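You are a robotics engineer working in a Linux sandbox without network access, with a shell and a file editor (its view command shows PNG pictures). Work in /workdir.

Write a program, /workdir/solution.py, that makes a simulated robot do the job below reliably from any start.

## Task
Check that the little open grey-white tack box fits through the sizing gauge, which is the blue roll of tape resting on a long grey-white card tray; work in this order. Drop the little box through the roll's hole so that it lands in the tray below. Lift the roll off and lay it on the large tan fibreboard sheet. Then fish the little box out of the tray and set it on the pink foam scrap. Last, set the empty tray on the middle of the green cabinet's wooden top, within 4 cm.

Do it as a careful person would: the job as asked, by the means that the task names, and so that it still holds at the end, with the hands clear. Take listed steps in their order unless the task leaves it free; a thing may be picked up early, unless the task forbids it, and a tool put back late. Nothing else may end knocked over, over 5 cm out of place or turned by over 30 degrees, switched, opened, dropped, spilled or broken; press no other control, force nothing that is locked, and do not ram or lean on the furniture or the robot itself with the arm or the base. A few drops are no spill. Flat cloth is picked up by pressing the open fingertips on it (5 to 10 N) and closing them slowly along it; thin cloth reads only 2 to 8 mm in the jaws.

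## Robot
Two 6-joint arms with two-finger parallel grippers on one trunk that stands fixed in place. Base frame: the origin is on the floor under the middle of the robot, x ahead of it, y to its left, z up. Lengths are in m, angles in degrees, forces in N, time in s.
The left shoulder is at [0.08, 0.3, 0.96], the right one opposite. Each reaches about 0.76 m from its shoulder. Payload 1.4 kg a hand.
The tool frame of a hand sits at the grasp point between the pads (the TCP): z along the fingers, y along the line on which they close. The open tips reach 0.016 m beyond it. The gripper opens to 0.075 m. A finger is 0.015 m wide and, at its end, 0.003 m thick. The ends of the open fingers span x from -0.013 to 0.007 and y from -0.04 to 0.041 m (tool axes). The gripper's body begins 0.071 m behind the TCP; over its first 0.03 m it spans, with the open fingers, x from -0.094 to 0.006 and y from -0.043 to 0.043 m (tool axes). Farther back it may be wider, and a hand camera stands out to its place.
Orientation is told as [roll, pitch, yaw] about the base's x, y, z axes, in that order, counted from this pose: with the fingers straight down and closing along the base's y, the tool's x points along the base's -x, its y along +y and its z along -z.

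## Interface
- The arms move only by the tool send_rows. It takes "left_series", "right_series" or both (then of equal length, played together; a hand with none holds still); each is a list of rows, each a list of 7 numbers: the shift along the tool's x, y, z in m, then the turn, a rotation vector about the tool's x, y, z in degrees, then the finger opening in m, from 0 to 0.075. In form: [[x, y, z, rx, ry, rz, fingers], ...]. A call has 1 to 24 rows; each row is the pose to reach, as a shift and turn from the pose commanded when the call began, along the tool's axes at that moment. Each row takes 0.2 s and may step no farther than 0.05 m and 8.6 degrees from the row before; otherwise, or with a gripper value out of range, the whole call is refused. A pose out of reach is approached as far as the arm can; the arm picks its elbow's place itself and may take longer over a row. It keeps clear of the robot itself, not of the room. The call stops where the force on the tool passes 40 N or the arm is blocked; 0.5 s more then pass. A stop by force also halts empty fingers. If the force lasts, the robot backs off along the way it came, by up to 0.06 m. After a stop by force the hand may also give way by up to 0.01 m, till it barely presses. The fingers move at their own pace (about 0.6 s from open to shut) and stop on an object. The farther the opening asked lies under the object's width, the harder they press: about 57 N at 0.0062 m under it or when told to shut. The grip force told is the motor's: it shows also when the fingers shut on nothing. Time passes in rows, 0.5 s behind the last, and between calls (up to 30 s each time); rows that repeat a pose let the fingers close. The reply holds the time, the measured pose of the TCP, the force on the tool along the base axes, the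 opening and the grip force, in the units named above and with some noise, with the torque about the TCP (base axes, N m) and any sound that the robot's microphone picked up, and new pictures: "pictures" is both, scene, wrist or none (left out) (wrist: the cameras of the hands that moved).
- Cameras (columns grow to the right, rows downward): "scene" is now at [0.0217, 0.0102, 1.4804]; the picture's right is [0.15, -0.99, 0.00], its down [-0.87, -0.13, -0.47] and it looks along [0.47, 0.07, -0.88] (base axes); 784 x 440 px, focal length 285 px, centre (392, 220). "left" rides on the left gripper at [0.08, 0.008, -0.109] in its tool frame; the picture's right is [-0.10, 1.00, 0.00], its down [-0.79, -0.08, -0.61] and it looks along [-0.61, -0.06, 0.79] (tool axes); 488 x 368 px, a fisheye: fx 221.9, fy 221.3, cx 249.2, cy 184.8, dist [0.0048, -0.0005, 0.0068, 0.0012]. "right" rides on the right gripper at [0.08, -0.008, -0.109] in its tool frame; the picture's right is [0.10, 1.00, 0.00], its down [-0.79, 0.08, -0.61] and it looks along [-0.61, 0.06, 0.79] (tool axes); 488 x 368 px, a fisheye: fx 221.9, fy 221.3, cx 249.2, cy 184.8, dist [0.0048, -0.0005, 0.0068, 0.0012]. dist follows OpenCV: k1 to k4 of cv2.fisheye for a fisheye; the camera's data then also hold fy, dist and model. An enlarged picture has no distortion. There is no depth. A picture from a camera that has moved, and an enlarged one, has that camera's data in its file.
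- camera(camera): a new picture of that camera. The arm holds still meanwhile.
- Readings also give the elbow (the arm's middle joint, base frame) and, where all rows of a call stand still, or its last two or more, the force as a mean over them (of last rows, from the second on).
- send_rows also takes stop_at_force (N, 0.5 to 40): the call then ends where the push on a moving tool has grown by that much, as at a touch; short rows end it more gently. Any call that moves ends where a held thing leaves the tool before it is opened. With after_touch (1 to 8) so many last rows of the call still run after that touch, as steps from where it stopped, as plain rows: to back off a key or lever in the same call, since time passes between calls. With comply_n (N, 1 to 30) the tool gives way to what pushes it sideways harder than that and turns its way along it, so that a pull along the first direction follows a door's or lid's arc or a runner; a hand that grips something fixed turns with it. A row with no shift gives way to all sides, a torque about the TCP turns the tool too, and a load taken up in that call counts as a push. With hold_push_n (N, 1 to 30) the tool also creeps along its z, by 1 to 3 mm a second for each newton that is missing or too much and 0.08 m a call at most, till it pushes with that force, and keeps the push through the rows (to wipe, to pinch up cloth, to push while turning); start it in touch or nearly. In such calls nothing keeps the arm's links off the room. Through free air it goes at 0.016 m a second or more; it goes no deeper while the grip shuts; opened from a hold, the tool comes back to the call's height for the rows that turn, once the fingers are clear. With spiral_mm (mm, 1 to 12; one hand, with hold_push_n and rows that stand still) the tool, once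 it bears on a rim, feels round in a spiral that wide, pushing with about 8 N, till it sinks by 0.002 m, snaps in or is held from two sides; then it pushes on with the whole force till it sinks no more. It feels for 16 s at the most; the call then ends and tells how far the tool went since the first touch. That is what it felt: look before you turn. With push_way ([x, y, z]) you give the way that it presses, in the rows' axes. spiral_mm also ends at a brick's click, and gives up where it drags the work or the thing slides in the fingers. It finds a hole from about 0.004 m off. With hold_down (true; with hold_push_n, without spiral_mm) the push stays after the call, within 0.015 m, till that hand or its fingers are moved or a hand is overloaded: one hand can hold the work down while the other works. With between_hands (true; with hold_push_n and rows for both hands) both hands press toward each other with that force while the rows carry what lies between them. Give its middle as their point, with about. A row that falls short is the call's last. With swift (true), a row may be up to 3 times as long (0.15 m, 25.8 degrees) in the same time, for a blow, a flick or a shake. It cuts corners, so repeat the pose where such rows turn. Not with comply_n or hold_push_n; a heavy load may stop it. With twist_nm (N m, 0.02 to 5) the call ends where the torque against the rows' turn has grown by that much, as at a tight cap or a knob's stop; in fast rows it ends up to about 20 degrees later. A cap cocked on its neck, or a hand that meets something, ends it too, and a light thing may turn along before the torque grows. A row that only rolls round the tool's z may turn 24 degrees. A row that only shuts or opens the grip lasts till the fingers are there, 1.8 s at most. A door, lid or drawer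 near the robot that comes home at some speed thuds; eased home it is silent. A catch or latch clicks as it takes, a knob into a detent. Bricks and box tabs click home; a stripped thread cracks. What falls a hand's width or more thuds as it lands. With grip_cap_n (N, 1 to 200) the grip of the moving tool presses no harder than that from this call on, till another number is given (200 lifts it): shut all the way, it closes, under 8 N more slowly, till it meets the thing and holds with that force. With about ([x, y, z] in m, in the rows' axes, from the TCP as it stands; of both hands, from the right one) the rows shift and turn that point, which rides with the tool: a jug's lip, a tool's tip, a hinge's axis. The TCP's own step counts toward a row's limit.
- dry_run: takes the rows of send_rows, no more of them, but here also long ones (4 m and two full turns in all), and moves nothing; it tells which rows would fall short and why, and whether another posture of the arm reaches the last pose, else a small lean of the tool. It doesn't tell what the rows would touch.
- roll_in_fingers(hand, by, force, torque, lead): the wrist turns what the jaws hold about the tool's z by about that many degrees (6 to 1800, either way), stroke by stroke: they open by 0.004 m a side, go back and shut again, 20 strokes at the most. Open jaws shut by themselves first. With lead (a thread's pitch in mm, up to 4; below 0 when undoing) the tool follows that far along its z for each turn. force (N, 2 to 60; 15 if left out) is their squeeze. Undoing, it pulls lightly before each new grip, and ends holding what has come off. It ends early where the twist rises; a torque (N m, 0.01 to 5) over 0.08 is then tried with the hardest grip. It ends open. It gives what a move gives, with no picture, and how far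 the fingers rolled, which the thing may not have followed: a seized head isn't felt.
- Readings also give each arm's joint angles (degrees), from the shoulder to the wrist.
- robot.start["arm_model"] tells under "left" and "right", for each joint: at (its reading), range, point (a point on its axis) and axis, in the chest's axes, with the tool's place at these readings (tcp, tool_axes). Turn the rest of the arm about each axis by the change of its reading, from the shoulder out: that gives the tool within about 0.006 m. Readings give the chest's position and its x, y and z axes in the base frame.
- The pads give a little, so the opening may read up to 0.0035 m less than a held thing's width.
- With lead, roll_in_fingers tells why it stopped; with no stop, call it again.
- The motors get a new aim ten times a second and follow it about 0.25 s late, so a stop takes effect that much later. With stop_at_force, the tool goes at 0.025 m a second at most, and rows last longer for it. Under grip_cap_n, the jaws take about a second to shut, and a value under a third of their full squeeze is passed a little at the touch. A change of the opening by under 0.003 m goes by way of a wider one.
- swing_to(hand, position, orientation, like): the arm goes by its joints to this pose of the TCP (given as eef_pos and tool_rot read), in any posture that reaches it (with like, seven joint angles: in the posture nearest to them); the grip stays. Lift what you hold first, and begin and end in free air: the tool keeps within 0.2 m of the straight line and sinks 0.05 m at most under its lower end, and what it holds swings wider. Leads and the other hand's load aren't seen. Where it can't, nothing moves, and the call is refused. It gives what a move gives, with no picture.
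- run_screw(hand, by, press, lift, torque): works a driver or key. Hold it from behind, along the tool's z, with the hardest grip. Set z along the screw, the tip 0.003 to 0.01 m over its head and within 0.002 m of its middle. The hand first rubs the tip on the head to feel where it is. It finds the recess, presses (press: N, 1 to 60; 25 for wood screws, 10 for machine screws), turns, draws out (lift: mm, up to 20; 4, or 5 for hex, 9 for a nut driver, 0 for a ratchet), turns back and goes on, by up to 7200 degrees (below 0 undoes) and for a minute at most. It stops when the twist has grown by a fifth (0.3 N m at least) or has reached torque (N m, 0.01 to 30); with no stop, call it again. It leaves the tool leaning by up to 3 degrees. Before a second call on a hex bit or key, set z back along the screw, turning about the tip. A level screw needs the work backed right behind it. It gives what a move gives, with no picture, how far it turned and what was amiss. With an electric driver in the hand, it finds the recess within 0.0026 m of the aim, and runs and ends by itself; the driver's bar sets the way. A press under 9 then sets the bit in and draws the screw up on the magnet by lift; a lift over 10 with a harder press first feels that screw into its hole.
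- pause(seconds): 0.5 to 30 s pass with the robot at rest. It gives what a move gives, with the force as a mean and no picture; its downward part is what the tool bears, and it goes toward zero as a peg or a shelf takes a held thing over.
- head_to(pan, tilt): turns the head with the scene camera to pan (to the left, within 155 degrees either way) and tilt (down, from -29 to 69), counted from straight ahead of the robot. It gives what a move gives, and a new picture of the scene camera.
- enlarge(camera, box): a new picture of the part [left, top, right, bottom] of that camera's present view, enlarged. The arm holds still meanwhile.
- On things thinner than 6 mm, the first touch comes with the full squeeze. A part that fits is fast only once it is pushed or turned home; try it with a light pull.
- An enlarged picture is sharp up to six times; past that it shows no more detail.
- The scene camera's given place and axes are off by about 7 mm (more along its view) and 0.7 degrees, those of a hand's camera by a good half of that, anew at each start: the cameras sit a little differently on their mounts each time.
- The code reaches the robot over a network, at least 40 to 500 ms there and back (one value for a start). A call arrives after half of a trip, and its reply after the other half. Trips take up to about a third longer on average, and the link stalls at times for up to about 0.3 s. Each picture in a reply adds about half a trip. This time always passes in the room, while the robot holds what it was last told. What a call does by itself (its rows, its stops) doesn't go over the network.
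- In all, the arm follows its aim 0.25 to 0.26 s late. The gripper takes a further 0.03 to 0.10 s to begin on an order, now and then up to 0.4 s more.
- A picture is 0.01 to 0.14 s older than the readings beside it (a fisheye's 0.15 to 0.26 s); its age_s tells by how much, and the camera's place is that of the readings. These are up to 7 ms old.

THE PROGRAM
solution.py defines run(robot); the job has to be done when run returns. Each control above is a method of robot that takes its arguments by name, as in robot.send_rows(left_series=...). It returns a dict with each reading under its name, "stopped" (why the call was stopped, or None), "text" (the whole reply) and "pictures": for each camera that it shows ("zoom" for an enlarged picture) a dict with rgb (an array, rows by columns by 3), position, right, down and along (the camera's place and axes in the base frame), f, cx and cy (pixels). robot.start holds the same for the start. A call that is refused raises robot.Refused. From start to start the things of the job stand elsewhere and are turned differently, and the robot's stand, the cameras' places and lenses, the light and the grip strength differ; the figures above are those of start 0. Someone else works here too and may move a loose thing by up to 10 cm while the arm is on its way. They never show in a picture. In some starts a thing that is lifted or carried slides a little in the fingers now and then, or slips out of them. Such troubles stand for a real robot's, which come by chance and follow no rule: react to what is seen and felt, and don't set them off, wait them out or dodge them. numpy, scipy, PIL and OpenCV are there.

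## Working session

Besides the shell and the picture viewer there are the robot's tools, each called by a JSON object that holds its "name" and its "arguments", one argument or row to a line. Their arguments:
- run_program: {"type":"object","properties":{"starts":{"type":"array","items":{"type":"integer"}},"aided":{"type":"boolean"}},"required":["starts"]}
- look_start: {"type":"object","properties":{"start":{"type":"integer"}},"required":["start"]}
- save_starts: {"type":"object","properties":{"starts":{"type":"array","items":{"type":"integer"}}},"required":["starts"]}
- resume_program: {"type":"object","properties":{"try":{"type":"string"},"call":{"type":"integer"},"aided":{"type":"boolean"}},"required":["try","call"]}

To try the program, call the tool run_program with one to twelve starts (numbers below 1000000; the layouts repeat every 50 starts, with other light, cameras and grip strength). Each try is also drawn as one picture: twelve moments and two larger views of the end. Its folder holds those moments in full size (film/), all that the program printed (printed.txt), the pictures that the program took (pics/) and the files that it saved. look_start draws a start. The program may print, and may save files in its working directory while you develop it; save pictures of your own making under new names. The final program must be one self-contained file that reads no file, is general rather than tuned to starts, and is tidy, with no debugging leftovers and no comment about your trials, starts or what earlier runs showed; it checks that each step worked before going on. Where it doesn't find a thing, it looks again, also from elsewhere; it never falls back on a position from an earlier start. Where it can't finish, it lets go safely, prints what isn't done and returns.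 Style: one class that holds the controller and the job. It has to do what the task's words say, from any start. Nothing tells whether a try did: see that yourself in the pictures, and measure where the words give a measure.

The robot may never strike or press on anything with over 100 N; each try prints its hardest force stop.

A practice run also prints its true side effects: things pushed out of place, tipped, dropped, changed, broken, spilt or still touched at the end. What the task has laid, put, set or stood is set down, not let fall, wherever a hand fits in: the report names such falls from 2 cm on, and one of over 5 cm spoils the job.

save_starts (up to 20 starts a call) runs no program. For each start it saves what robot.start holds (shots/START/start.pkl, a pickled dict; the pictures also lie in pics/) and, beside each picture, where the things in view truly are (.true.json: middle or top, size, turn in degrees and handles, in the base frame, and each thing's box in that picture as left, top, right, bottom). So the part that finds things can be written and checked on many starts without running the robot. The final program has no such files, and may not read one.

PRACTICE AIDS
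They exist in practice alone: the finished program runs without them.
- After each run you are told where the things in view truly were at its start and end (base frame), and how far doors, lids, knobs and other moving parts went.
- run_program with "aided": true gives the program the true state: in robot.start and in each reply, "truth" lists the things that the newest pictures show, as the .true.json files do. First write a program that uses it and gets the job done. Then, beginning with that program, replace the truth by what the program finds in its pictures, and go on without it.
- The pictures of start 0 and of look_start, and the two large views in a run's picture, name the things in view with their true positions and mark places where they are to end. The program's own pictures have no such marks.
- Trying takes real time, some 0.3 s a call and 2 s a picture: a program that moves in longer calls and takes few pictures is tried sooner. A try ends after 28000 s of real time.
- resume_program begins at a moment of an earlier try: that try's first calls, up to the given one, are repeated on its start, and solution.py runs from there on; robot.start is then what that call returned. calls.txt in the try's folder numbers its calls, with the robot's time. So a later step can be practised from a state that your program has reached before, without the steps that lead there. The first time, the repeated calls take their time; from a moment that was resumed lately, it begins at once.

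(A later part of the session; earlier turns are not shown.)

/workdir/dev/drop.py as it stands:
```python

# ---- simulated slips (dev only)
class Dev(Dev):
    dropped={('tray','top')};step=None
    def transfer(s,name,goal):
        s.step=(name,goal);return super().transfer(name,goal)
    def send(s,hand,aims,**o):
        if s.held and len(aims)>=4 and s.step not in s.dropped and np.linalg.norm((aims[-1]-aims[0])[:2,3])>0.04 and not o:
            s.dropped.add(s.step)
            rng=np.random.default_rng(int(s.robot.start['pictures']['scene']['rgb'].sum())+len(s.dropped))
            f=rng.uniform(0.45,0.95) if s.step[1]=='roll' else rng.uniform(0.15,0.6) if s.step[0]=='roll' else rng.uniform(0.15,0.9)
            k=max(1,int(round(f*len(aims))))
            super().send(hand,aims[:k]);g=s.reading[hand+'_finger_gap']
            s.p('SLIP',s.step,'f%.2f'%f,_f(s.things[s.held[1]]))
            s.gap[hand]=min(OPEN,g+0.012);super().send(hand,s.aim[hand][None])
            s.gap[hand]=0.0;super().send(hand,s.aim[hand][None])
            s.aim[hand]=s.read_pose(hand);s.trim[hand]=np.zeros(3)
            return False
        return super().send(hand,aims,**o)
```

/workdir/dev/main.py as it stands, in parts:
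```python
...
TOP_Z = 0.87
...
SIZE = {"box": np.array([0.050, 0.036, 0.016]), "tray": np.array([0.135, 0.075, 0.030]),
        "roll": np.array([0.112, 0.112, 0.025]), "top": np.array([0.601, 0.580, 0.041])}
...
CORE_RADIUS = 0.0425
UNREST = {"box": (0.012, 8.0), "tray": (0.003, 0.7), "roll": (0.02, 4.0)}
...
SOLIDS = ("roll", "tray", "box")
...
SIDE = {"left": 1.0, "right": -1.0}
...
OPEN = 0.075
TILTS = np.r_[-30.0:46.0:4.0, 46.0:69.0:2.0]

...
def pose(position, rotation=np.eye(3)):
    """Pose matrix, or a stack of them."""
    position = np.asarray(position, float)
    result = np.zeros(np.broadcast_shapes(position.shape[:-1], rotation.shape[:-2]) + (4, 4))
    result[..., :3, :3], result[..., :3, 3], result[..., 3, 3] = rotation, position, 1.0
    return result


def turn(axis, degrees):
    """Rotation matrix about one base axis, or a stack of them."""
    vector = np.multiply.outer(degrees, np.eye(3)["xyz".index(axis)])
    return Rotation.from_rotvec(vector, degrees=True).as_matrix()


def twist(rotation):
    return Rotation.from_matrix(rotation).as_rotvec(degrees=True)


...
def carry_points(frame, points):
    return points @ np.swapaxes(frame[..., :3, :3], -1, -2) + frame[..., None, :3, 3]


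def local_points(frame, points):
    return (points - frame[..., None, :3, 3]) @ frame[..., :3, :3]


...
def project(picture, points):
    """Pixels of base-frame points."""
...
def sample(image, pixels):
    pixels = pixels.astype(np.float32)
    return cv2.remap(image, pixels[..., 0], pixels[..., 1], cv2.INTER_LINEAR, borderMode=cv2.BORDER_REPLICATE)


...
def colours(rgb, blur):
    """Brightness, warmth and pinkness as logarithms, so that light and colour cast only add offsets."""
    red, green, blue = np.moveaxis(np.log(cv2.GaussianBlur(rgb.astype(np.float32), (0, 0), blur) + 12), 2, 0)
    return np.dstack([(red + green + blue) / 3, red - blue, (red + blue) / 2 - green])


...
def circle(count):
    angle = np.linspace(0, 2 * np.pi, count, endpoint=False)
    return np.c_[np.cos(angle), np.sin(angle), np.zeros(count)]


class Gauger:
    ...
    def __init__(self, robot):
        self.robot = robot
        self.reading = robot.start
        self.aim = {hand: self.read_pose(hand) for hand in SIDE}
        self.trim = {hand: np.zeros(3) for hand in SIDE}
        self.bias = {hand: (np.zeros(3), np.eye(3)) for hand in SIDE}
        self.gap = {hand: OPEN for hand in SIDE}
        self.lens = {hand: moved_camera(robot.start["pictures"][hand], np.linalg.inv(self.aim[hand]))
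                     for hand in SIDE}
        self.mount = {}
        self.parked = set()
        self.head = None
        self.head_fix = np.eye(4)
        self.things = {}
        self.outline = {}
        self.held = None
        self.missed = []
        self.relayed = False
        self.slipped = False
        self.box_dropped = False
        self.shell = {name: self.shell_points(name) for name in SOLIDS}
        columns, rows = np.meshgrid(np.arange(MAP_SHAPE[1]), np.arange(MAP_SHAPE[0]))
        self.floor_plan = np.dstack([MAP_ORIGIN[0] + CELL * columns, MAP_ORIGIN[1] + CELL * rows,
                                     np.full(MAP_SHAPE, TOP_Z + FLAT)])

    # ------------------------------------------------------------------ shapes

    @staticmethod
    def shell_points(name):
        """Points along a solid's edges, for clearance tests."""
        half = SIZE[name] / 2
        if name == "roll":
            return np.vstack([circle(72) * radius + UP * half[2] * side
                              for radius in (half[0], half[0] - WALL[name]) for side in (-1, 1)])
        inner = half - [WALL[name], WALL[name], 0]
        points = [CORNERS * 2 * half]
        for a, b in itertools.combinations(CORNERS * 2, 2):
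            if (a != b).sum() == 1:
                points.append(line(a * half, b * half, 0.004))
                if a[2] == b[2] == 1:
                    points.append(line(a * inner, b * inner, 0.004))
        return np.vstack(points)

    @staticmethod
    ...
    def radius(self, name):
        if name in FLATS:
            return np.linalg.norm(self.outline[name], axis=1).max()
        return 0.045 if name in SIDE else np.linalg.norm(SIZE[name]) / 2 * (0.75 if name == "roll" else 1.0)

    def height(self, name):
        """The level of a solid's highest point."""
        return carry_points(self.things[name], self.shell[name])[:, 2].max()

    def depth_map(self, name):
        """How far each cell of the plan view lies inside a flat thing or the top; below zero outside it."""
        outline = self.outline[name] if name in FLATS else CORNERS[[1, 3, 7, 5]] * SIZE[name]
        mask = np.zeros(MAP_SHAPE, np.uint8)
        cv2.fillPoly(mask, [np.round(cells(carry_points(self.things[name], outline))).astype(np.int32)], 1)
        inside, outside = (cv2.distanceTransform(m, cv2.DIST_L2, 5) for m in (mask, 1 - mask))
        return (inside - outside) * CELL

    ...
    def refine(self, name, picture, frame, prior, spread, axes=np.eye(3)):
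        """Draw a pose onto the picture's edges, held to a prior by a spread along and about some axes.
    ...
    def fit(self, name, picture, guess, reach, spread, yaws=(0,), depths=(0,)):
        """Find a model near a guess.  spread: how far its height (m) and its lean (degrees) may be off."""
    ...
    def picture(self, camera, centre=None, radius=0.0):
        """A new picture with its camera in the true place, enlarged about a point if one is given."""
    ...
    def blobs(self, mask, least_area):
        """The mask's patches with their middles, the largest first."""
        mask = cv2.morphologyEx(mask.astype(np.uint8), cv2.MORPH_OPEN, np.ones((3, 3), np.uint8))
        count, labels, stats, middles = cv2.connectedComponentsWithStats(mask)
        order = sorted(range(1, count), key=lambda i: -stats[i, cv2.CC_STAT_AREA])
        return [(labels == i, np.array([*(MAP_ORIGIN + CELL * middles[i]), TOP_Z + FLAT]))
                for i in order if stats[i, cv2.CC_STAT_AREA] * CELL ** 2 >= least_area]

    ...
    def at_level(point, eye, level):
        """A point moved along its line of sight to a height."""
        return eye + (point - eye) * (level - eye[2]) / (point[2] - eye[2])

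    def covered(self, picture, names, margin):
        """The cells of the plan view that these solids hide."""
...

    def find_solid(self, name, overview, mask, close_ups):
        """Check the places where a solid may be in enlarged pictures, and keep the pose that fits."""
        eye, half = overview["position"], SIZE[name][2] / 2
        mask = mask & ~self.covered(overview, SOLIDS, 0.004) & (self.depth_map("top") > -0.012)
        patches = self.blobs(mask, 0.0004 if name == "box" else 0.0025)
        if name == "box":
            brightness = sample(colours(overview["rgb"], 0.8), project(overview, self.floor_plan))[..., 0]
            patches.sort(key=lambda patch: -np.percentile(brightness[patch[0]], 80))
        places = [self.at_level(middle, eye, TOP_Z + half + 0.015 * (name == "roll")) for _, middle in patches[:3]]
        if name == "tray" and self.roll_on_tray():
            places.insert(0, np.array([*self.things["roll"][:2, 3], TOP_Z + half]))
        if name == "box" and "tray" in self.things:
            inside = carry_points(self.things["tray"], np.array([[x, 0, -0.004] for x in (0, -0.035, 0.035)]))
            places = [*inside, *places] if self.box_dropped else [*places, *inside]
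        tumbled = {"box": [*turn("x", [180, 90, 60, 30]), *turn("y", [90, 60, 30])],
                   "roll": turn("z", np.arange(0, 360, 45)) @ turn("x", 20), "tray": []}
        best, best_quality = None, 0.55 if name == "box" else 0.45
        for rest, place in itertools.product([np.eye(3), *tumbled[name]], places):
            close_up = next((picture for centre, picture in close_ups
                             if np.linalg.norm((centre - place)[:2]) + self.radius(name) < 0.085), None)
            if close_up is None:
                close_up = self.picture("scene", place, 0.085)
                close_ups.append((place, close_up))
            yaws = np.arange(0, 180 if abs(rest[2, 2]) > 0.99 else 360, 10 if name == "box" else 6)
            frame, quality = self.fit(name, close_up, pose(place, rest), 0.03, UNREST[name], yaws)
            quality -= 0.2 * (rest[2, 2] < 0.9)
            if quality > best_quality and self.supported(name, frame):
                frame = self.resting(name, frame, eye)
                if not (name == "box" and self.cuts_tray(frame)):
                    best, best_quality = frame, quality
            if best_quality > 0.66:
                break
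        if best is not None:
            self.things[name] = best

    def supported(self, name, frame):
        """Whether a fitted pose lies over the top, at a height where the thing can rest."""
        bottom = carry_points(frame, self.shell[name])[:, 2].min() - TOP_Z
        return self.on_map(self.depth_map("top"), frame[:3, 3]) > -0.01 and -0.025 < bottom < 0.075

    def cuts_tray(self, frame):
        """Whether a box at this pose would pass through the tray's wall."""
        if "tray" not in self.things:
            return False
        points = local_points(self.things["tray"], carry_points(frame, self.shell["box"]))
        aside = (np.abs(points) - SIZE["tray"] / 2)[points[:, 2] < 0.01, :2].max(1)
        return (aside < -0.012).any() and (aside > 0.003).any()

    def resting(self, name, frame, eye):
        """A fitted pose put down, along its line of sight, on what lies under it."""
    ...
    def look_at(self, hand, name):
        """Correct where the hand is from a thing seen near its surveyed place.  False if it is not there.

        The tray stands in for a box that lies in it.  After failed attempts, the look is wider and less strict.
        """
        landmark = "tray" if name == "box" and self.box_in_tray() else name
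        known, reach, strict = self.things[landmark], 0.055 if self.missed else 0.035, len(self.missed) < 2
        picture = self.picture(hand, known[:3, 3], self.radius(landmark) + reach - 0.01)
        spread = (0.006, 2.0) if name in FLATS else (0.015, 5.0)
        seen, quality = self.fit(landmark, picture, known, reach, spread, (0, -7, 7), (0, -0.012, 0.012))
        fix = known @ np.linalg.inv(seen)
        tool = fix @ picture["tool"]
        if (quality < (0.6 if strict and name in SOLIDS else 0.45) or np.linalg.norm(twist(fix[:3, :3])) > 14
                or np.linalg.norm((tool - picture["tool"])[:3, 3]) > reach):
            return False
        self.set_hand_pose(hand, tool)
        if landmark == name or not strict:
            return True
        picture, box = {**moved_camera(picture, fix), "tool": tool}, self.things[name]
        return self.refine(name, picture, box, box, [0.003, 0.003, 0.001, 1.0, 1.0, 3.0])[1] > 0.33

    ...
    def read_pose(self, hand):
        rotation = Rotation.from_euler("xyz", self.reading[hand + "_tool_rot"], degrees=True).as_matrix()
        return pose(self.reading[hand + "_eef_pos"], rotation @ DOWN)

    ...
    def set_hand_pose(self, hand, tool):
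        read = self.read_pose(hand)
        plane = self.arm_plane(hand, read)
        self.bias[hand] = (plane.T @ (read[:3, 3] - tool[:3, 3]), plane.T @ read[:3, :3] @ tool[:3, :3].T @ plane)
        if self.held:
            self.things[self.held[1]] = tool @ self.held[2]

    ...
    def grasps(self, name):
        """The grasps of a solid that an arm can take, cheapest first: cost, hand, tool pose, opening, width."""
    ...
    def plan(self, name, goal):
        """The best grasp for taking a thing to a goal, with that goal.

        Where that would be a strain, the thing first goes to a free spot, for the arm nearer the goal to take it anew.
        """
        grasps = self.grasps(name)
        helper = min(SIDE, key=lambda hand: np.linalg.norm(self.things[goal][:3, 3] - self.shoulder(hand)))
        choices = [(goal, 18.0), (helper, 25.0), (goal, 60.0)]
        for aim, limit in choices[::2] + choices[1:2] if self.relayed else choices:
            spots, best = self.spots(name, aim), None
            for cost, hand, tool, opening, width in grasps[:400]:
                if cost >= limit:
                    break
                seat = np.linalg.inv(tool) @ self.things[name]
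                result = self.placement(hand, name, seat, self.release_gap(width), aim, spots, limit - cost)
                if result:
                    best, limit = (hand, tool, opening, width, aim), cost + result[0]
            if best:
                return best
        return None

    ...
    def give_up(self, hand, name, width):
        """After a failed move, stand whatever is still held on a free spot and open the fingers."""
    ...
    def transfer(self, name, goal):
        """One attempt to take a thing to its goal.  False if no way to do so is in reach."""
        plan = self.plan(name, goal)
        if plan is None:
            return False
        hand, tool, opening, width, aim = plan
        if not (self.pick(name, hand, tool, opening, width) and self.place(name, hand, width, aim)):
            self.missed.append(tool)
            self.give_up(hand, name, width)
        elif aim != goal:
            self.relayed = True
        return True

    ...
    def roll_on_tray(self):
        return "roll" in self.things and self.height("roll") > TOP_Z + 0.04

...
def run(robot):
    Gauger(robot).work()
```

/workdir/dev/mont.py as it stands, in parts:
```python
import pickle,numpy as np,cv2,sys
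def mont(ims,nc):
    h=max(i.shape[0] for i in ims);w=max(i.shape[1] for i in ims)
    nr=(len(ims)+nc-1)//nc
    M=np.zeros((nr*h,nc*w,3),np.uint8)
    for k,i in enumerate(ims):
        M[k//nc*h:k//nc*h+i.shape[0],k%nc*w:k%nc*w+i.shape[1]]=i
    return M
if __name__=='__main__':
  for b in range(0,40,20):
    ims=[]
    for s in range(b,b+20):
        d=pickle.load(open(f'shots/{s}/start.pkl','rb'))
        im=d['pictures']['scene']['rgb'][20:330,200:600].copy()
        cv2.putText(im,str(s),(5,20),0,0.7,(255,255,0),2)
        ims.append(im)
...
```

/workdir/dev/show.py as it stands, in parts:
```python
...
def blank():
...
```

View /workdir/dev/a.png

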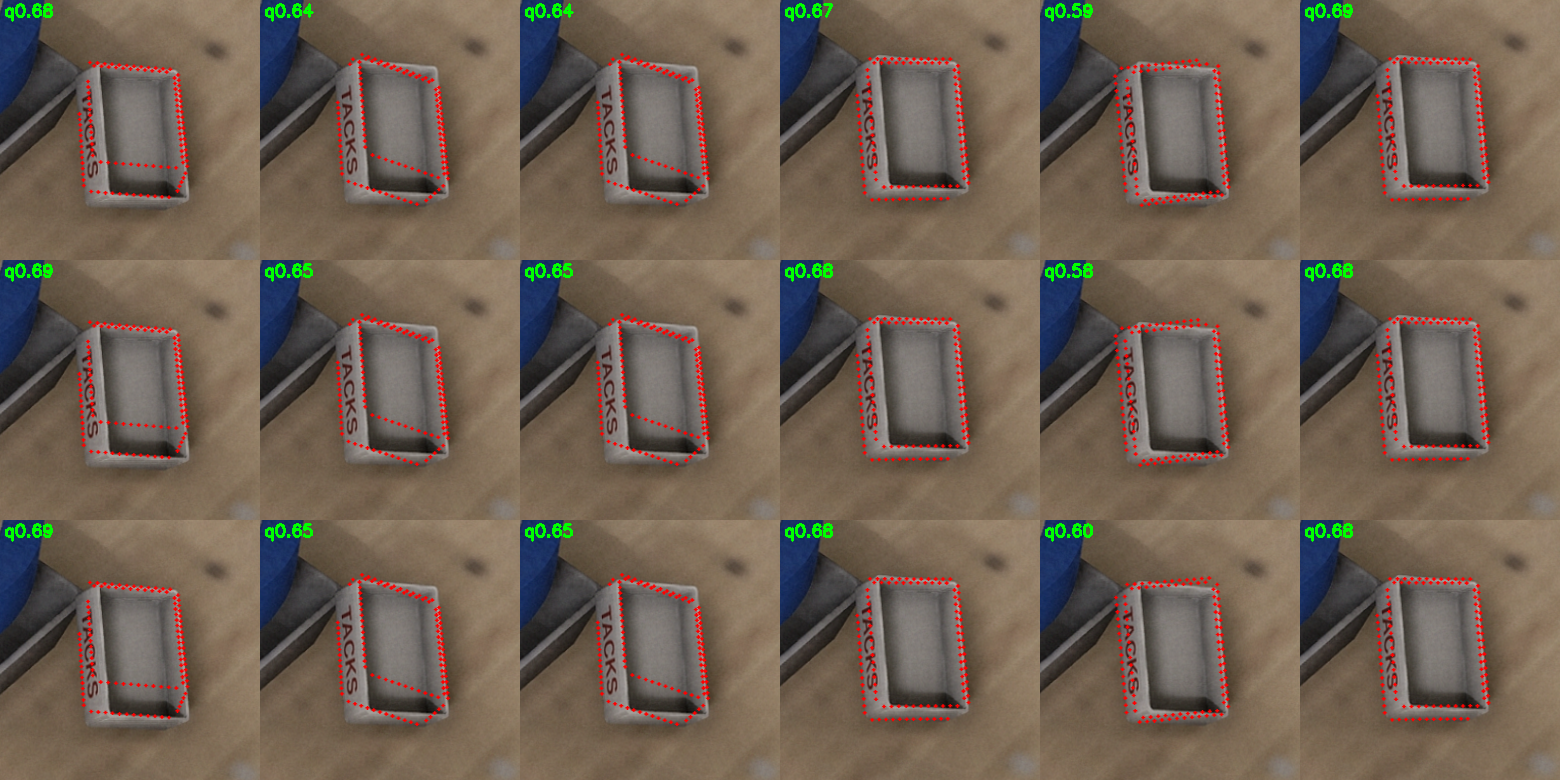

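```bash
cd /workdir/dev; python - <<'E'
s=open('main.py').read()
def rep(a,b):
    global s
    assert s.count(a)==1,(s.count(a),a)
    s=s.replace(a,b)

# ---- finding a tumbled box
a=s.index('    def find_solid(');b=s.index('    def supported(')
s=s[:a]+'''    def find_solid(self, name, overview, mask, close_ups):
        """Check the places where a solid may be in enlarged pictures, and keep the pose that fits."""
        best, best_quality = None, 0.55 if name == "box" else 0.45
        for rest, place in itertools.product(self.rests(name), self.likely_places(name, overview, mask)):
            close_up = next((picture for centre, picture in close_ups
                             if np.linalg.norm((centre - place)[:2]) + self.radius(name) < 0.085), None)
            if close_up is None:
                close_up = self.picture("scene", place, 0.085)
                close_ups.append((place, close_up))
            yaws = np.arange(0, 180 if abs(rest[2, 2]) > 0.99 else 360, 10 if name == "box" else 6)
            frame, quality = self.fit(name, close_up, pose(place, rest), 0.03, UNREST[name], yaws)
            doubt = 0.0 if rest[2, 2] > 0.9 else 0.1 if rest[2, 2] > 0.8 else 0.2
            if quality - doubt > best_quality and self.supported(name, frame):
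                if name == "box":
                    frame = self.open_side(frame, close_up, quality)
                frame = self.resting(name, frame, overview["position"])
                if not (name == "box" and self.cuts_tray(frame)):
                    best, best_quality = frame, quality - doubt
            if best_quality > (0.74 if name == "box" and self.missed else 0.66):
                break
        if best is not None:
            self.things[name] = best

    @staticmethod
    def rests(name):
        """The ways in which a solid may lie, apart from its heading; upright comes first."""
        tumbled = {"box": [(180, 0), (90, 0), (90, 90), (60, 0), (60, 90), (30, 0), (30, 45), (30, 90), (30, 135)],
                   "roll": [(20, spin) for spin in range(0, 360, 45)], "tray": []}
        turns = [(turn("x", angle), turn("z", spin)) for angle, spin in [(0, 0), *tumbled[name]]]
        return [spin @ tip if name == "roll" else tip @ spin for tip, spin in turns]

    def likely_places(self, name, overview, mask):
        """Where to look for a solid: on patches of its colour, and on or in the solids already found."""
        half = SIZE[name][2] / 2
        mask = mask & ~self.covered(overview, SOLIDS, 0.004) & (self.depth_map("top") > -0.012)
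        patches = self.blobs(mask, 0.0004 if name == "box" else 0.0025)
        if name == "box":
            brightness = sample(colours(overview["rgb"], 0.8), project(overview, self.floor_plan))[..., 0]
            patches.sort(key=lambda patch: -np.percentile(brightness[patch[0]], 80))
        level = TOP_Z + half + 0.015 * (name == "roll")
        places = [self.at_level(middle, overview["position"], level) for _, middle in patches[:3]]
        if name == "tray" and self.roll_on_tray():
            places.insert(0, np.array([*self.things["roll"][:2, 3], TOP_Z + half]))
        if name == "box" and "tray" in self.things:
            inside = carry_points(self.things["tray"], np.array([[x, 0, -0.004] for x in (0, -0.035, 0.035)]))
            places = [*inside, *places] if self.box_dropped else [*places, *inside]
        if name == "box" and "roll" in self.things and self.missed:
            rim = [*self.things["roll"][:2, 3], self.height("roll") + half] + circle(6) * CORE_RADIUS
            places += [*rim]
        return places

    def open_side(self, frame, picture, quality):
        """A box fitted by its outline alone, turned over if the side toward the camera shows the rim."""
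        if local_points(frame, picture["position"][None])[0, 2] > 0:
            return frame
        turned = frame @ pose(np.zeros(3), turn("x", 180))
        rim_shows = self.refine("box", picture, turned, turned, [0.003] * 3 + [2.0] * 3)[1] > 0.8 * quality
        return turned if rim_shows else frame

'''+s[b:]

# ---- bounded corrections, weak ones forgotten after a failure
rep('''        self.bias = {hand: (np.zeros(3), np.eye(3)) for hand in SIDE}
''','''        self.bias = dict.fromkeys(SIDE, NO_BIAS)
        self.sure_bias = dict.fromkeys(SIDE, NO_BIAS)
''')
rep('''TILTS = np.r_[''','''NO_BIAS = (np.zeros(3), np.eye(3))
TILTS = np.r_[''')
rep('''        if (quality < (0.6 if strict and name in SOLIDS else 0.45) or np.linalg.norm(twist(fix[:3, :3])) > 14
                or np.linalg.norm((tool - picture["tool"])[:3, 3]) > reach):
            return False
        self.set_hand_pose(hand, tool)
''','''        error = np.linalg.inv(self.read_pose(hand)) @ tool
        plausible = (np.linalg.norm(error[:3, 3]) < 0.04 and np.linalg.norm(twist(error[:3, :3])) < 14
                     and np.linalg.norm((tool - picture["tool"])[:3, 3]) < reach)
        if not plausible or quality < (0.6 if strict and name in SOLIDS else 0.45):
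            return False
        self.set_hand_pose(hand, tool)
        if quality > 0.7:
            self.sure_bias[hand] = self.bias[hand]
''')
rep('''        plan = self.plan(name, goal)
        if plan is None:
            return False
''','''        plan = self.plan(name, goal)
        if plan is None:
            self.bias, self.sure_bias = dict.fromkeys(SIDE, NO_BIAS), dict.fromkeys(SIDE, NO_BIAS)
            plan = self.plan(name, goal)
        if plan is None:
            return False
''')
rep('''            self.give_up(hand, name, width)
        elif''','''            self.give_up(hand, name, width)
            self.bias[hand] = self.sure_bias[hand]
        elif''')

# ---- a relay has to bring the box nearer to upright
rep('''    @staticmethod
    def lean_cost(name, goal, leans):
        """The cost of letting a thing go at these angles from upright."""
        most = 14 if goal == "roll" else 36 if name == "box" else 22
        cost = np.where(leans < most, (leans / (5 if goal == "roll" else 9)) ** 2, np.inf)
        if name == "box" and goal in SIDE and leans.min() > most:
            return np.where(np.abs(leans - 90) < 16, 4 + ((leans - 90) / 9) ** 2, np.inf)
        return cost
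''','''    def lean_cost(self, name, goal, leans):
        """The cost of letting a thing go at these angles from upright.  An overturned box first goes onto its side."""
        most = 14 if goal == "roll" else 36 if name == "box" else 22
        if name == "box" and goal in SIDE and leans.min() > most and (self.overturned or self.held):
            return np.where(np.abs(leans - 90) < 16, 4 + ((leans - 90) / 9) ** 2, np.inf)
        return np.where(leans < most, (leans / (5 if goal == "roll" else 9)) ** 2, np.inf)
''')
rep('''        grasps = self.grasps(name)
''','''        grasps = self.grasps(name)
        self.overturned = self.things[name][2, 2] < -0.5
''')
rep('''        self.slipped = False
        self.box''','''        self.slipped = False
        self.overturned = False
        self.box''')
open('main.py','w').write(s)
E
cat > t24.py <<'E'
from show import *
F=[f for f in pickle.load(open(f'../runs/018_start114/fits.pkl','rb')) if 42<=f['n']<=48 and f['name']=='box']
g=blank();f=F[0];g.things=f['things'];g.outline=f['outline'];ims=[]
for rest in g.rests('box'):
    T,q=g.fit('box',f['picture'],pose(f['guess'][:3,3],rest),0.03,UNREST['box'],np.arange(0,360,10))
    print(twist(rest).round(),'q%.2f'%q,T[:3,3].round(3),T[:3,2].round(2),g.resting('box',T,f['picture']['position'])[:3,3].round(3))
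E
python t24.py; grep -n "SLIP" ../runs/018_start{114,156,171,175,217}/log.txt; sed -n 36,44p ../runs/018_start114/calls.txt | cut -c1-150
```

```text
[0. 0. 0.] q0.68 [ 0.52  -0.147  0.89 ] [ 0.04 -0.05  1.  ] [ 0.529 -0.15   0.878]
[180.   0.   0.] q0.81 [ 0.521 -0.148  0.889] [-0.03  0.05 -1.  ] [ 0.53  -0.151  0.878]
[90.  0.  0.] q0.51 [ 0.524 -0.151  0.877] [-0.01 -1.    0.05] [ 0.516 -0.148  0.888]
[ 69. -69.  69.] q0.44 [ 0.523 -0.151  0.881] [ 0.62 -0.78  0.07] [ 0.512 -0.147  0.895]
[60.  0.  0.] q0.52 [ 0.523 -0.144  0.877] [ 0.76 -0.45  0.47] [ 0.513 -0.141  0.89 ]
[ 47. -47.  81.] q0.60 [ 0.521 -0.152  0.875] [ 0.58 -0.69  0.43] [ 0.503 -0.146  0.898]
[30.  0.  0.] q0.58 [ 0.523 -0.148  0.885] [-0.01 -0.37  0.93] [ 0.524 -0.148  0.884]
[ 28. -12.  44.] q0.89 [ 0.515 -0.146  0.892] [-0.36 -0.38  0.85] [ 0.514 -0.146  0.893]
[ 24. -24.  88.] q0.68 [ 0.516 -0.147  0.889] [-0.37 -0.07  0.93] [ 0.517 -0.147  0.888]
[ 15. -35. 131.] q0.60 [ 0.528 -0.149  0.884] [ 0.25 -0.39  0.89] [ 0.522 -0.147  0.891]
../runs/018_start114/log.txt:11:[33] SLIP ('box', 'roll') f0.56 (0.523 -0.136 0.964 y-174 t1)
../runs/018_start156/log.txt:11:[33] SLIP ('box', 'roll') f0.75 (0.552 -0.015 0.968 y-159 t1)
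../runs/018_start156/log.txt:25:[92] SLIP ('roll', 'sheet') f0.18 (0.525 0.031 0.937 y-12 t3)
../runs/018_start171/log.txt:11:[36] SLIP ('box', 'roll') f0.78 (0.612 -0.115 0.967 y136 t2)
../runs/018_start175/log.txt:11:[34] SLIP ('box', 'roll') f0.89 (0.629 -0.124 0.968 y6 t0)
../runs/018_start175/log.txt:24:[77] SLIP ('roll', 'sheet') f0.33 (0.613 -0.097 0.939 y5 t5)
../runs/018_start175/log.txt:62:[194] SLIP ('box', 'foam') f0.20 (0.639 -0.137 0.937 y-176 t95)
../runs/018_start217/log.txt:11:[35] SLIP ('box', 'roll') f0.93 (0.576 -0.064 0.960 y51 t1)
../runs/018_start217/log.txt:29:[95] SLIP ('roll', 'sheet') f0.25 (0.561 -0.011 0.940 y-1 t2)
36 45.6 s send_rows
37 46.8 s pause
38 46.9 s camera
39 48.3 s send_rows
40 49.5 s pause
41 50.8 s send_rows
42 52.0 s pause
43 55.0 s send_rows
44 56.1 s pause
```

```bash
cd /workdir/dev; cat > t25.py <<'E'
from show import *
import glob
from multiprocessing import Pool
def one(run):
    F=pickle.load(open(run+'/fits.pkl','rb'))
    G=[f for f in F if f['name']=='tray' and 'tool' not in f['picture'] and 'roll' in f['things'] and f['things']['roll'][2,3]>0.905]
    if len(G)<2: return run,None
    f=G[1];g=blank();g.things=dict(f['things']);g.outline=f['outline'];g.things['tray']=g.resting('tray',f['T'],f['picture']['position'])
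    rim=[*g.things['roll'][:2,3],g.height('roll')+.008]+circle(6)*CORE_RADIUS
    out=[]
    for rest in g.rests('box'):
        best=(0,None)
        for p in rim:
            T,q=g.fit('box',f['picture'],pose(p,rest),0.03,UNREST['box'],np.arange(0,180 if abs(rest[2,2])>.99 else 360,10))
            if q>best[0] and g.supported('box',T): best=(q,T)
        out.append('%.2f@%.3f'%(best[0],best[1][2,3] if best[1] is not None else 0))
    return run[8:],f['n'],' '.join(out)
if __name__=='__main__':
    cv2.setNumThreads(1)
    with Pool(4) as p:
        for r in p.imap(one,['../runs/018_start156']+sorted(glob.glob('../runs/013_*'))+sorted(glob.glob('../runs/012_*'))[:6]): print(*r)
E
nproc; time python t25.py
```

```text
2
018_start156 47 0.89@0.938 0.88@0.942 0.60@0.946 0.55@0.925 0.64@0.933 0.70@0.940 0.44@0.923 0.50@0.943 0.61@0.940 0.53@0.911
013_start106 57 0.42@0.922 0.54@0.929 0.56@0.933 0.57@0.931 0.61@0.937 0.62@0.941 0.45@0.927 0.46@0.931 0.42@0.948 0.51@0.919
013_start109 57 0.39@0.924 0.45@0.940 0.45@0.928 0.48@0.934 0.56@0.937 0.70@0.923 0.34@0.936 0.41@0.931 0.39@0.944 0.39@0.938
013_start121 66 0.43@0.932 0.59@0.930 0.57@0.927 0.51@0.928 0.63@0.945 0.64@0.950 0.39@0.936 0.47@0.935 0.43@0.931 0.48@0.933
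013_start125 56 0.42@0.926 0.55@0.931 0.51@0.928 0.52@0.933 0.53@0.934 0.61@0.937 0.43@0.928 0.45@0.929 0.43@0.925 0.41@0.937
013_start129 54 0.40@0.919 0.57@0.945 0.54@0.923 0.60@0.938 0.59@0.948 0.69@0.942 0.64@0.919 0.47@0.926 0.43@0.931 0.44@0.931
013_start138 58 0.40@0.951 0.57@0.930 0.65@0.934 0.61@0.930 0.64@0.938 0.63@0.949 0.49@0.931 0.50@0.933 0.46@0.932 0.52@0.943
013_start139 58 0.39@0.919 0.56@0.927 0.51@0.934 0.54@0.938 0.61@0.943 0.66@0.913 0.38@0.938 0.42@0.926 0.42@0.933 0.42@0.933
013_start157 63 0.40@0.936 0.50@0.937 0.55@0.938 0.54@0.933 0.48@0.942 0.55@0.935 0.35@0.942 0.38@0.928 0.38@0.933 0.49@0.931
013_start167 60 0.47@0.935 0.54@0.931 0.60@0.922 0.57@0.928 0.67@0.933 0.66@0.936 0.44@0.942 0.50@0.923 0.46@0.932 0.51@0.919
013_start189 60 0.42@0.918 0.49@0.931 0.45@0.939 0.47@0.933 0.62@0.930 0.59@0.928 0.38@0.931 0.37@0.931 0.38@0.938 0.37@0.934
013_start207 62 0.45@0.938 0.67@0.918 0.58@0.937 0.56@0.924 0.57@0.928 0.67@0.927 0.41@0.921 0.44@0.933 0.61@0.929 0.48@0.929
013_start84 61 0.53@0.935 0.49@0.923 0.58@0.933 0.64@0.930 0.66@0.931 0.73@0.931 0.48@0.930 0.50@0.922 0.58@0.930 0.38@0.930
012_start107 63 0.39@0.945 0.57@0.931 0.56@0.927 0.53@0.930 0.57@0.937 0.60@0.932 0.39@0.932 0.44@0.943 0.37@0.944 0.45@0.930
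012_start117 62 0.43@0.927 0.56@0.923 0.54@0.933 0.56@0.931 0.60@0.929 0.70@0.935 0.46@0.921 0.51@0.930 0.61@0.925 0.52@0.914
012_start120 24 0.44@0.921 0.56@0.935 0.57@0.929 0.50@0.932 0.52@0.934 0.60@0.929 0.46@0.928 0.46@0.927 0.38@0.937 0.50@0.922
012_start127 58 0.36@0.941 0.50@0.923 0.51@0.930 0.50@0.928 0.52@0.934 0.65@0.928 0.45@0.938 0.41@0.926 0.38@0.920 0.45@0.922
012_start78 25 0.50@0.939 0.51@0.939 0.56@0.923 0.53@0.930 0.56@0.928 0.59@0.932 0.33@0.943 0.50@0.921 0.46@0.925 0.54@0.918
012_start80 59 0.37@0.933 0.47@0.939 0.60@0.927 0.53@0.931 0.54@0.933 0.61@0.942 0.35@0.938 0.42@0.930 0.58@0.924 0.41@0.920
real	1m56.485s
user	3m45.816s
sys	0m4.948s
```

```bash
cd /workdir/dev; python - <<'E'
s=open('main.py').read()
def rep(a,b):
    global s
    assert s.count(a)==1,(s.count(a),a)
    s=s.replace(a,b)
rep('''            doubt = 0.0 if rest[2, 2] > 0.9 else 0.1 if rest[2, 2] > 0.8 else 0.2
''','''            perched = name == "box" and place[2] > TOP_Z + SIZE["roll"][2]
            doubt = (0.0 if rest[2, 2] > 0.9 else 0.1 if rest[2, 2] > 0.8 else 0.2) + 0.15 * perched
''')
rep('''        if name == "box" and "roll" in self.things and self.missed:
            rim = [*self.things["roll"][:2, 3], self.height("roll") + half] + circle(6) * CORE_RADIUS
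            places += [*rim]
''','''        if name == "box" and "roll" in self.things:
            places.extend([*self.things["roll"][:2, 3], self.height("roll") + half] + circle(6) * CORE_RADIUS)
''')
open('main.py','w').write(s)
E
grep -c "survey False" ../runs/013_*/log.txt; cd ..; cat dev/main.py dev/tail.py dev/drop.py > solution.py; python -c "import solution"
```

```text
../runs/013_start106/log.txt:0
../runs/013_start109/log.txt:0
../runs/013_start121/log.txt:0
../runs/013_start125/log.txt:0
../runs/013_start129/log.txt:0
../runs/013_start138/log.txt:0
../runs/013_start139/log.txt:0
../runs/013_start157/log.txt:0
../runs/013_start167/log.txt:0
../runs/013_start189/log.txt:0
../runs/013_start207/log.txt:0
../runs/013_start84/log.txt:0
```

{"name": "run_program", "arguments": {
  "starts": [114,156,171,175,217,118,119,122],
  "aided": true
}}

```text
start 114: the program ran to its end; ended at 533 s after 368 calls; force stops 0; side effects: none; picture: runs/019_start114/film.png
truly, at the start (base frame, m): small tack box middle [0.507, -0.179, 0.878], turned 163.0 degrees; white card tray middle [0.559, -0.064, 0.885], turned -135.0 degrees; masking tape middle [0.559, -0.064, 0.912], turned -135.0 degrees; tan fibreboard sheet middle [0.42, 0.093, 0.871], turned 135.0 degrees; pink foam offcut middle [0.661, -0.151, 0.871], turned 37.0 degrees; green cabinet worktop top [0.607, 0.041, 0.87], turned -45.0 degrees; top green cabinet drawer middle [0.56, -0.006, 0.744], slid to 0.0 (shut 0.0, open 0.445); second green cabinet drawer middle [0.56, -0.006, 0.609], slid to 0.0 (shut 0.0, open 0.445)
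truly, at the end (base frame, m): small tack box middle [0.67, -0.141, 0.88], turned -139.0 degrees; white card tray middle [0.612, 0.039, 0.885], turned -121.0 degrees; masking tape middle [0.431, 0.098, 0.884], turned -13.0 degrees; tan fibreboard sheet middle [0.418, 0.098, 0.871], turned 134.0 degrees; pink foam offcut middle [0.664, -0.15, 0.871], turned 37.0 degrees; green cabinet worktop top [0.607, 0.041, 0.87], turned -45.0 degrees
truly, parts that move: top green cabinet drawer slides from 0 (shut) to 445 (open) mm: 0 at the start, 0 to 0 on the way, 0 at the end; second green cabinet drawer slides from 0 (shut) to 445 (open) mm: 0 at the start, 0 to 0 on the way, 0 at the end; third green cabinet drawer slides from 0 (shut) to 445 (open) mm: 0 at the start, 0 to 0 on the way, 0 at the end
GIVE UP 37 ('right', 'box')
GIVE UP 120 ('right', 'roll')
GIVE UP 194 ('right', 'box')
GIVE UP 210 ('right', 'box')
GIVE UP 247 ('right', 'box')
GIVE UP 266 ('right', 'box')
Done: the box passed the gauge, and roll, box and tray are in their places.

start 156: the program ran to its end; ended at 396 s after 304 calls; force stops 0; side effects: none; picture: runs/019_start156/film.png
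truly, at the start (base frame, m): small tack box middle [0.52, -0.096, 0.878], turned 147.0 degrees; white card tray middle [0.571, 0.006, 0.885], turned -135.0 degrees; masking tape middle [0.571, 0.006, 0.912], turned -135.0 degrees; tan fibreboard sheet middle [0.39, 0.102, 0.871], turned 40.0 degrees; pink foam offcut middle [0.703, -0.081, 0.871], turned 87.0 degrees; green cabinet worktop top [0.677, 0.112, 0.87], turned -45.0 degrees; top green cabinet drawer middle [0.631, 0.065, 0.744], slid to 0.0 (shut 0.0, open 0.445)
truly, at the end (base frame, m): small tack box middle [0.696, -0.077, 0.88], turned -172.0 degrees; white card tray middle [0.687, 0.11, 0.885], turned -172.0 degrees; masking tape middle [0.396, 0.088, 0.884], turned -171.0 degrees; tan fibreboard sheet middle [0.393, 0.101, 0.871], turned 39.0 degrees; pink foam offcut middle [0.708, -0.08, 0.871], turned 86.0 degrees; green cabinet worktop top [0.677, 0.112, 0.87], turned -45.0 degrees
truly, parts that move: top green cabinet drawer slides from 0 (shut) to 445 (open) mm: 0 at the start, 0 to 0 on the way, 0 at the end; second green cabinet drawer slides from 0 (shut) to 445 (open) mm: 0 at the start, 0 to 0 on the way, 0 at the end; third green cabinet drawer slides from 0 (shut) to 445 (open) mm: 0 at the start, 0 to 0 on the way, 0 at the end
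GIVE UP 39 ('right', 'box')
GIVE UP 127 ('left', 'roll')
GIVE UP 207 ('right', 'box')
Done: the box passed the gauge, and roll, box and tray are in their places.

start 171: the program ran to its end; ended at 418 s after 372 calls; force stops 0; side effects: none; picture: runs/019_start171/film.png
truly, at the start (base frame, m): small tack box middle [0.53, -0.002, 0.878], turned -51.0 degrees; white card tray middle [0.65, -0.151, 0.885], turned -180.0 degrees; masking tape middle [0.65, -0.151, 0.912], turned 180.0 degrees; tan fibreboard sheet middle [0.7, -0.001, 0.871], turned -179.0 degrees; pink foam offcut middle [0.596, -0.428, 0.871], turned -34.0 degrees; top green cabinet drawer middle [0.692, -0.2, 0.744], slid to 0.0 (shut 0.0, open 0.445); second green cabinet drawer middle [0.692, -0.2, 0.609], slid to 0.0 (shut 0.0, open 0.445)
truly, at the end (base frame, m): small tack box middle [0.607, -0.429, 0.88], turned -179.0 degrees; white card tray middle [0.757, -0.201, 0.885], turned -149.0 degrees; masking tape middle [0.679, -0.007, 0.884], turned -165.0 degrees; tan fibreboard sheet middle [0.704, 0.0, 0.871], turned -179.0 degrees; pink foam offcut middle [0.598, -0.428, 0.871], turned -34.0 degrees; green cabinet worktop top [0.758, -0.2, 0.87], turned -90.0 degrees
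truly, parts that move: top green cabinet drawer slides from 0 (shut) to 445 (open) mm: 0 at the start, 0 to 0 on the way, 0 at the end; second green cabinet drawer slides from 0 (shut) to 445 (open) mm: 0 at the start, 0 to 0 on the way, 0 at the end; third green cabinet drawer slides from 0 (shut) to 445 (open) mm: 0 at the start, 0 to 0 on the way, 0 at the end
GIVE UP 38 ('right', 'box')
GIVE UP 171 ('right', 'roll')
GIVE UP 252 ('right', 'box')
GIVE UP 267 ('right', 'box')
Done: the box passed the gauge, and roll, box and tray are in their places.

start 175: the program ran to its end; ended at 470 s after 336 calls; force stops 0; side effects: none; picture: runs/019_start175/film.png
truly, at the start (base frame, m): small tack box middle [0.507, -0.084, 0.878], turned 39.0 degrees; white card tray middle [0.65, -0.132, 0.885], turned -180.0 degrees; masking tape middle [0.65, -0.132, 0.912], turned 180.0 degrees; tan fibreboard sheet middle [0.561, 0.099, 0.871], turned -63.0 degrees; pink foam offcut middle [0.674, -0.256, 0.871], turned -19.0 degrees; green cabinet worktop top [0.758, -0.1, 0.87], turned -90.0 degrees; top green cabinet drawer middle [0.692, -0.1, 0.744], slid to 0.0 (shut 0.0, open 0.445)
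truly, at the end (base frame, m): small tack box middle [0.684, -0.257, 0.88], turned 11.0 degrees; white card tray middle [0.752, -0.098, 0.885], turned -139.0 degrees; masking tape middle [0.595, 0.062, 0.884], turned 125.0 degrees; tan fibreboard sheet middle [0.606, 0.062, 0.871], turned -58.0 degrees; pink foam offcut middle [0.678, -0.256, 0.871], turned -19.0 degrees; green cabinet worktop top [0.758, -0.1, 0.87], turned -90.0 degrees
truly, parts that move: top green cabinet drawer slides from 0 (shut) to 445 (open) mm: 0 at the start, 0 to 0 on the way, 0 at the end; second green cabinet drawer slides from 0 (shut) to 445 (open) mm: 0 at the start, 0 to 0 on the way, 0 at the end; third green cabinet drawer slides from 0 (shut) to 445 (open) mm: 0 at the start, 0 to 0 on the way, 0 at the end
GIVE UP 38 ('right', 'box')
GIVE UP 81 ('right', 'roll')
GIVE UP 154 ('right', 'box')
GIVE UP 172 ('right', 'box')
GIVE UP 202 ('right', 'box')
GIVE UP 234 ('right', 'box')
Done: the box passed the gauge, and roll, box and tray are in their places.

start 217: the program ran to its end; ended at 58 s after 52 calls; force stops 0; side effects: none; picture: runs/019_start217/film.png
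truly, at the start (base frame, m): small tack box middle [0.537, -0.175, 0.878], turned 86.0 degrees; white card tray middle [0.585, -0.052, 0.885], turned -135.0 degrees; masking tape middle [0.585, -0.052, 0.912], turned -135.0 degrees; tan fibreboard sheet middle [0.522, 0.143, 0.871], turned 137.0 degrees; pink foam offcut middle [0.706, -0.125, 0.871], turned -59.0 degrees; green cabinet worktop top [0.642, 0.006, 0.87], turned -45.0 degrees; top green cabinet drawer middle [0.595, -0.041, 0.744], slid to 0.0 (shut 0.0, open 0.445); second green cabinet drawer middle [0.595, -0.041, 0.609], slid to 0.0 (shut 0.0, open 0.445)
truly, at the end (base frame, m): small tack box middle [0.591, -0.135, 0.888], turned 60.0 degrees; white card tray middle [0.585, -0.052, 0.885], turned -135.0 degrees; masking tape middle [0.585, -0.052, 0.912], turned -135.0 degrees; tan fibreboard sheet middle [0.522, 0.143, 0.871], turned 137.0 degrees; pink foam offcut middle [0.706, -0.125, 0.871], turned -59.0 degrees; green cabinet worktop top [0.642, 0.006, 0.87], turned -45.0 degrees
truly, parts that move: top green cabinet drawer slides from 0 (shut) to 445 (open) mm: 0 at the start, 0 to 0 on the way, 0 at the end; second green cabinet drawer slides from 0 (shut) to 445 (open) mm: 0 at the start, 0 to 0 on the way, 0 at the end; third green cabinet drawer slides from 0 (shut) to 445 (open) mm: 0 at the start, 0 to 0 on the way, 0 at the end
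GIVE UP 39 ('right', 'box')
Not done: drop the box through the roll into the tray; lay the roll on the fibreboard sheet; set the box on the foam scrap; set the tray on the middle of the top.

start 118: the program ran to its end; ended at 385 s after 293 calls; force stops 0; side effects: none; picture: runs/019_start118/film.png
truly, at the start (base frame, m): small tack box middle [0.453, -0.175, 0.878], turned 123.0 degrees; white card tray middle [0.558, -0.063, 0.885], turned -135.0 degrees; masking tape middle [0.558, -0.063, 0.912], turned -135.0 degrees; tan fibreboard sheet middle [0.377, 0.117, 0.871], turned 35.0 degrees; pink foam offcut middle [0.622, -0.233, 0.871], turned -95.0 degrees; green cabinet worktop top [0.607, 0.041, 0.87], turned -45.0 degrees; top green cabinet drawer middle [0.56, -0.006, 0.744], slid to 0.0 (shut 0.0, open 0.445); second green cabinet drawer middle [0.56, -0.006, 0.609], slid to 0.0 (shut 0.0, open 0.445)
truly, at the end (base frame, m): small tack box middle [0.627, -0.235, 0.88], turned -130.0 degrees; white card tray middle [0.614, 0.042, 0.885], turned 180.0 degrees; masking tape middle [0.373, 0.104, 0.884], turned -55.0 degrees; tan fibreboard sheet middle [0.377, 0.117, 0.871], turned 35.0 degrees; pink foam offcut middle [0.622, -0.233, 0.871], turned -95.0 degrees; green cabinet worktop top [0.607, 0.041, 0.87], turned -45.0 degrees
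truly, parts that move: top green cabinet drawer slides from 0 (shut) to 445 (open) mm: 0 at the start, 0 to 0 on the way, 0 at the end; second green cabinet drawer slides from 0 (shut) to 445 (open) mm: 0 at the start, 0 to 0 on the way, 0 at the end; third green cabinet drawer slides from 0 (shut) to 445 (open) mm: 0 at the start, 0 to 0 on the way, 0 at the end
GIVE UP 37 ('right', 'box')
GIVE UP 116 ('right', 'roll')
GIVE UP 197 ('right', 'box')
Done: the box passed the gauge, and roll, box and tray are in their places.

start 119: the program ran to its end; ended at 145 s after 91 calls; force stops 0; side effects: none; picture: runs/019_start119/film.png
truly, at the start (base frame, m): small tack box middle [0.473, -0.128, 0.878], turned -162.0 degrees; white card tray middle [0.549, -0.016, 0.885], turned -135.0 degrees; masking tape middle [0.549, -0.016, 0.912], turned -135.0 degrees; tan fibreboard sheet middle [0.38, 0.091, 0.871], turned -115.0 degrees; pink foam offcut middle [0.663, -0.069, 0.871], turned 177.0 degrees; green cabinet worktop top [0.642, 0.076, 0.87], turned -45.0 degrees; top green cabinet drawer middle [0.595, 0.03, 0.744], slid to 0.0 (shut 0.0, open 0.445)
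truly, at the end (base frame, m): small tack box middle [0.425, -0.008, 0.896], turned 117.0 degrees; white card tray middle [0.549, -0.016, 0.885], turned -135.0 degrees; masking tape middle [0.549, -0.016, 0.912], turned -135.0 degrees; tan fibreboard sheet middle [0.383, 0.089, 0.871], turned -115.0 degrees; pink foam offcut middle [0.663, -0.069, 0.871], turned 177.0 degrees; green cabinet worktop top [0.642, 0.076, 0.87], turned -45.0 degrees
truly, parts that move: top green cabinet drawer slides from 0 (shut) to 445 (open) mm: 0 at the start, 0 to 0 on the way, 0 at the end; second green cabinet drawer slides from 0 (shut) to 445 (open) mm: 0 at the start, 0 to 0 on the way, 0 at the end
GIVE UP 37 ('right', 'box')
Not done: drop the box through the roll into the tray; lay the roll on the fibreboard sheet; set the box on the foam scrap; set the tray on the middle of the top.

start 122: the program ran to its end; ended at 291 s after 280 calls; force stops 0; side effects: none; picture: runs/019_start122/film.png
truly, at the start (base frame, m): small tack box middle [0.345, -0.132, 0.878], turned 80.0 degrees; white card tray middle [0.503, -0.133, 0.885], turned -135.0 degrees; masking tape middle [0.503, -0.133, 0.912], turned -135.0 degrees; tan fibreboard sheet middle [0.396, 0.054, 0.871], turned -106.0 degrees; pink foam offcut middle [0.678, -0.295, 0.871], turned -106.0 degrees; green cabinet worktop top [0.607, -0.03, 0.87], turned -45.0 degrees; top green cabinet drawer middle [0.56, -0.076, 0.744], slid to 0.0 (shut 0.0, open 0.445); second green cabinet drawer middle [0.56, -0.076, 0.609], slid to 0.0 (shut 0.0, open 0.445); packet of tacks middle [0.786, -0.133, 0.873], turned -135.0 degrees
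truly, at the end (base frame, m): small tack box middle [0.676, -0.298, 0.88], turned 92.0 degrees; white card tray middle [0.612, -0.032, 0.885], turned -120.0 degrees; masking tape middle [0.391, 0.063, 0.884], turned -81.0 degrees; tan fibreboard sheet middle [0.396, 0.054, 0.871], turned -106.0 degrees; pink foam offcut middle [0.678, -0.295, 0.871], turned -106.0 degrees; green cabinet worktop top [0.607, -0.03, 0.87], turned -45.0 degrees; top green cabinet drawer middle [0.56, -0.076, 0.744], slid to 0.0 (shut 0.0, open 0.445)
truly, parts that move: top green cabinet drawer slides from 0 (shut) to 445 (open) mm: 0 at the start, 0 to 0 on the way, 0 at the end; second green cabinet drawer slides from 0 (shut) to 445 (open) mm: 0 at the start, 0 to 0 on the way, 0 at the end; third green cabinet drawer slides from 0 (shut) to 445 (open) mm: 0 at the start, 0 to 0 on the way, 0 at the end
GIVE UP 40 ('right', 'box')
GIVE UP 115 ('right', 'roll')
GIVE UP 189 ('right', 'box')
Done: the box passed the gauge, and roll, box and tray are in their places.
```

```bash
cd /workdir; dev/sv 019_start217; echo; dev/sv 019_start119; cd dev; python show.py ../runs/019_start217 40 52 box >/dev/null; cp a.png b.png; ls ../runs/019_start217/pics | tail -3; ls ../runs/019_start119/pics | tail -3
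```

```text
[13] survey True 13 roll(0.582 -0.047 0.912 y-0 t0)ERR[-3.2 4.6 0.5]t0 box(0.535 -0.171 0.878 y87 t0)ERR[-2.4 4.3 0.0]t0
[13] plan box roll ('right', '(0.535 -0.169 0.889 h87 s-0 t38)', 0.066, 0.036, 'roll') 0.1s
[30]   grip 0.0 0.0343 21.6
[35] SLIP ('box', 'roll') f0.56 (0.557 -0.122 0.957 y72 t2)
[39] GIVE UP ('right', 'box')
[40]   letgo box ERR[-33.3 12.3 72.8]t90 ([0.591, -0.135, 0.888], [0.87, 0.906], 60.0)
[52] survey True 7 roll(0.582 -0.047 0.912 y0 t0)ERR[-3.2 4.5 0.5]t0 box(0.588 -0.131 0.888 y60 t90)ERR[-3.3 4.3 0.0]t90
[52] plan box roll None 0.1s
[52] plan box roll None 0.1s

[13] survey True 13 roll(0.558 -0.015 0.912 y-0 t0)ERR[9.0 1.0 0.5]t0 box(0.481 -0.125 0.878 y18 t0)ERR[8.0 2.7 0.0]t0
[13] plan box roll ('right', '(0.483 -0.125 0.889 h18 s0 t38)', 0.066, 0.036, 'roll') 0.1s
[28]   grip 0.0 0.0348 20.8
[33] SLIP ('box', 'roll') f0.75 (0.528 -0.063 0.966 y34 t1)
[37] GIVE UP ('right', 'box')
[38]   letgo box ERR[64.9 38.8 87.8]t180 ([0.463, -0.1, 0.878], [0.87, 0.886], 38.0)
[49] survey True 7 roll(0.558 -0.015 0.912 y-0 t0)ERR[9.0 1.0 0.5]t0 box(0.472 -0.098 0.878 y38 t180)ERR[9.0 1.7 0.0]t180
[49] plan box roll ('right', '(0.467 -0.103 0.888 h38 s-0 t50)', 0.066, 0.036, 'right') 0.4s
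[63]   grip 0.0 0.0348 22.2
[77]   letgo box ERR[11.8 2.4 4.4]t95 ([0.426, -0.006, 0.896], [0.87, 0.922], 120.0)
[91] survey True 10 roll(0.558 -0.015 0.912 y-0 t0)ERR[9.0 1.0 0.5]t0 box(0.435 -0.005 0.895 y-93 t90)ERR[9.5 2.5 -1.0]t95
[91] plan box roll None 0.1s
[91] plan box roll None 0.1s
060_zoom.png
061_zoom.json
061_zoom.png
108_zoom.png
109_zoom.json
109_zoom.png
```

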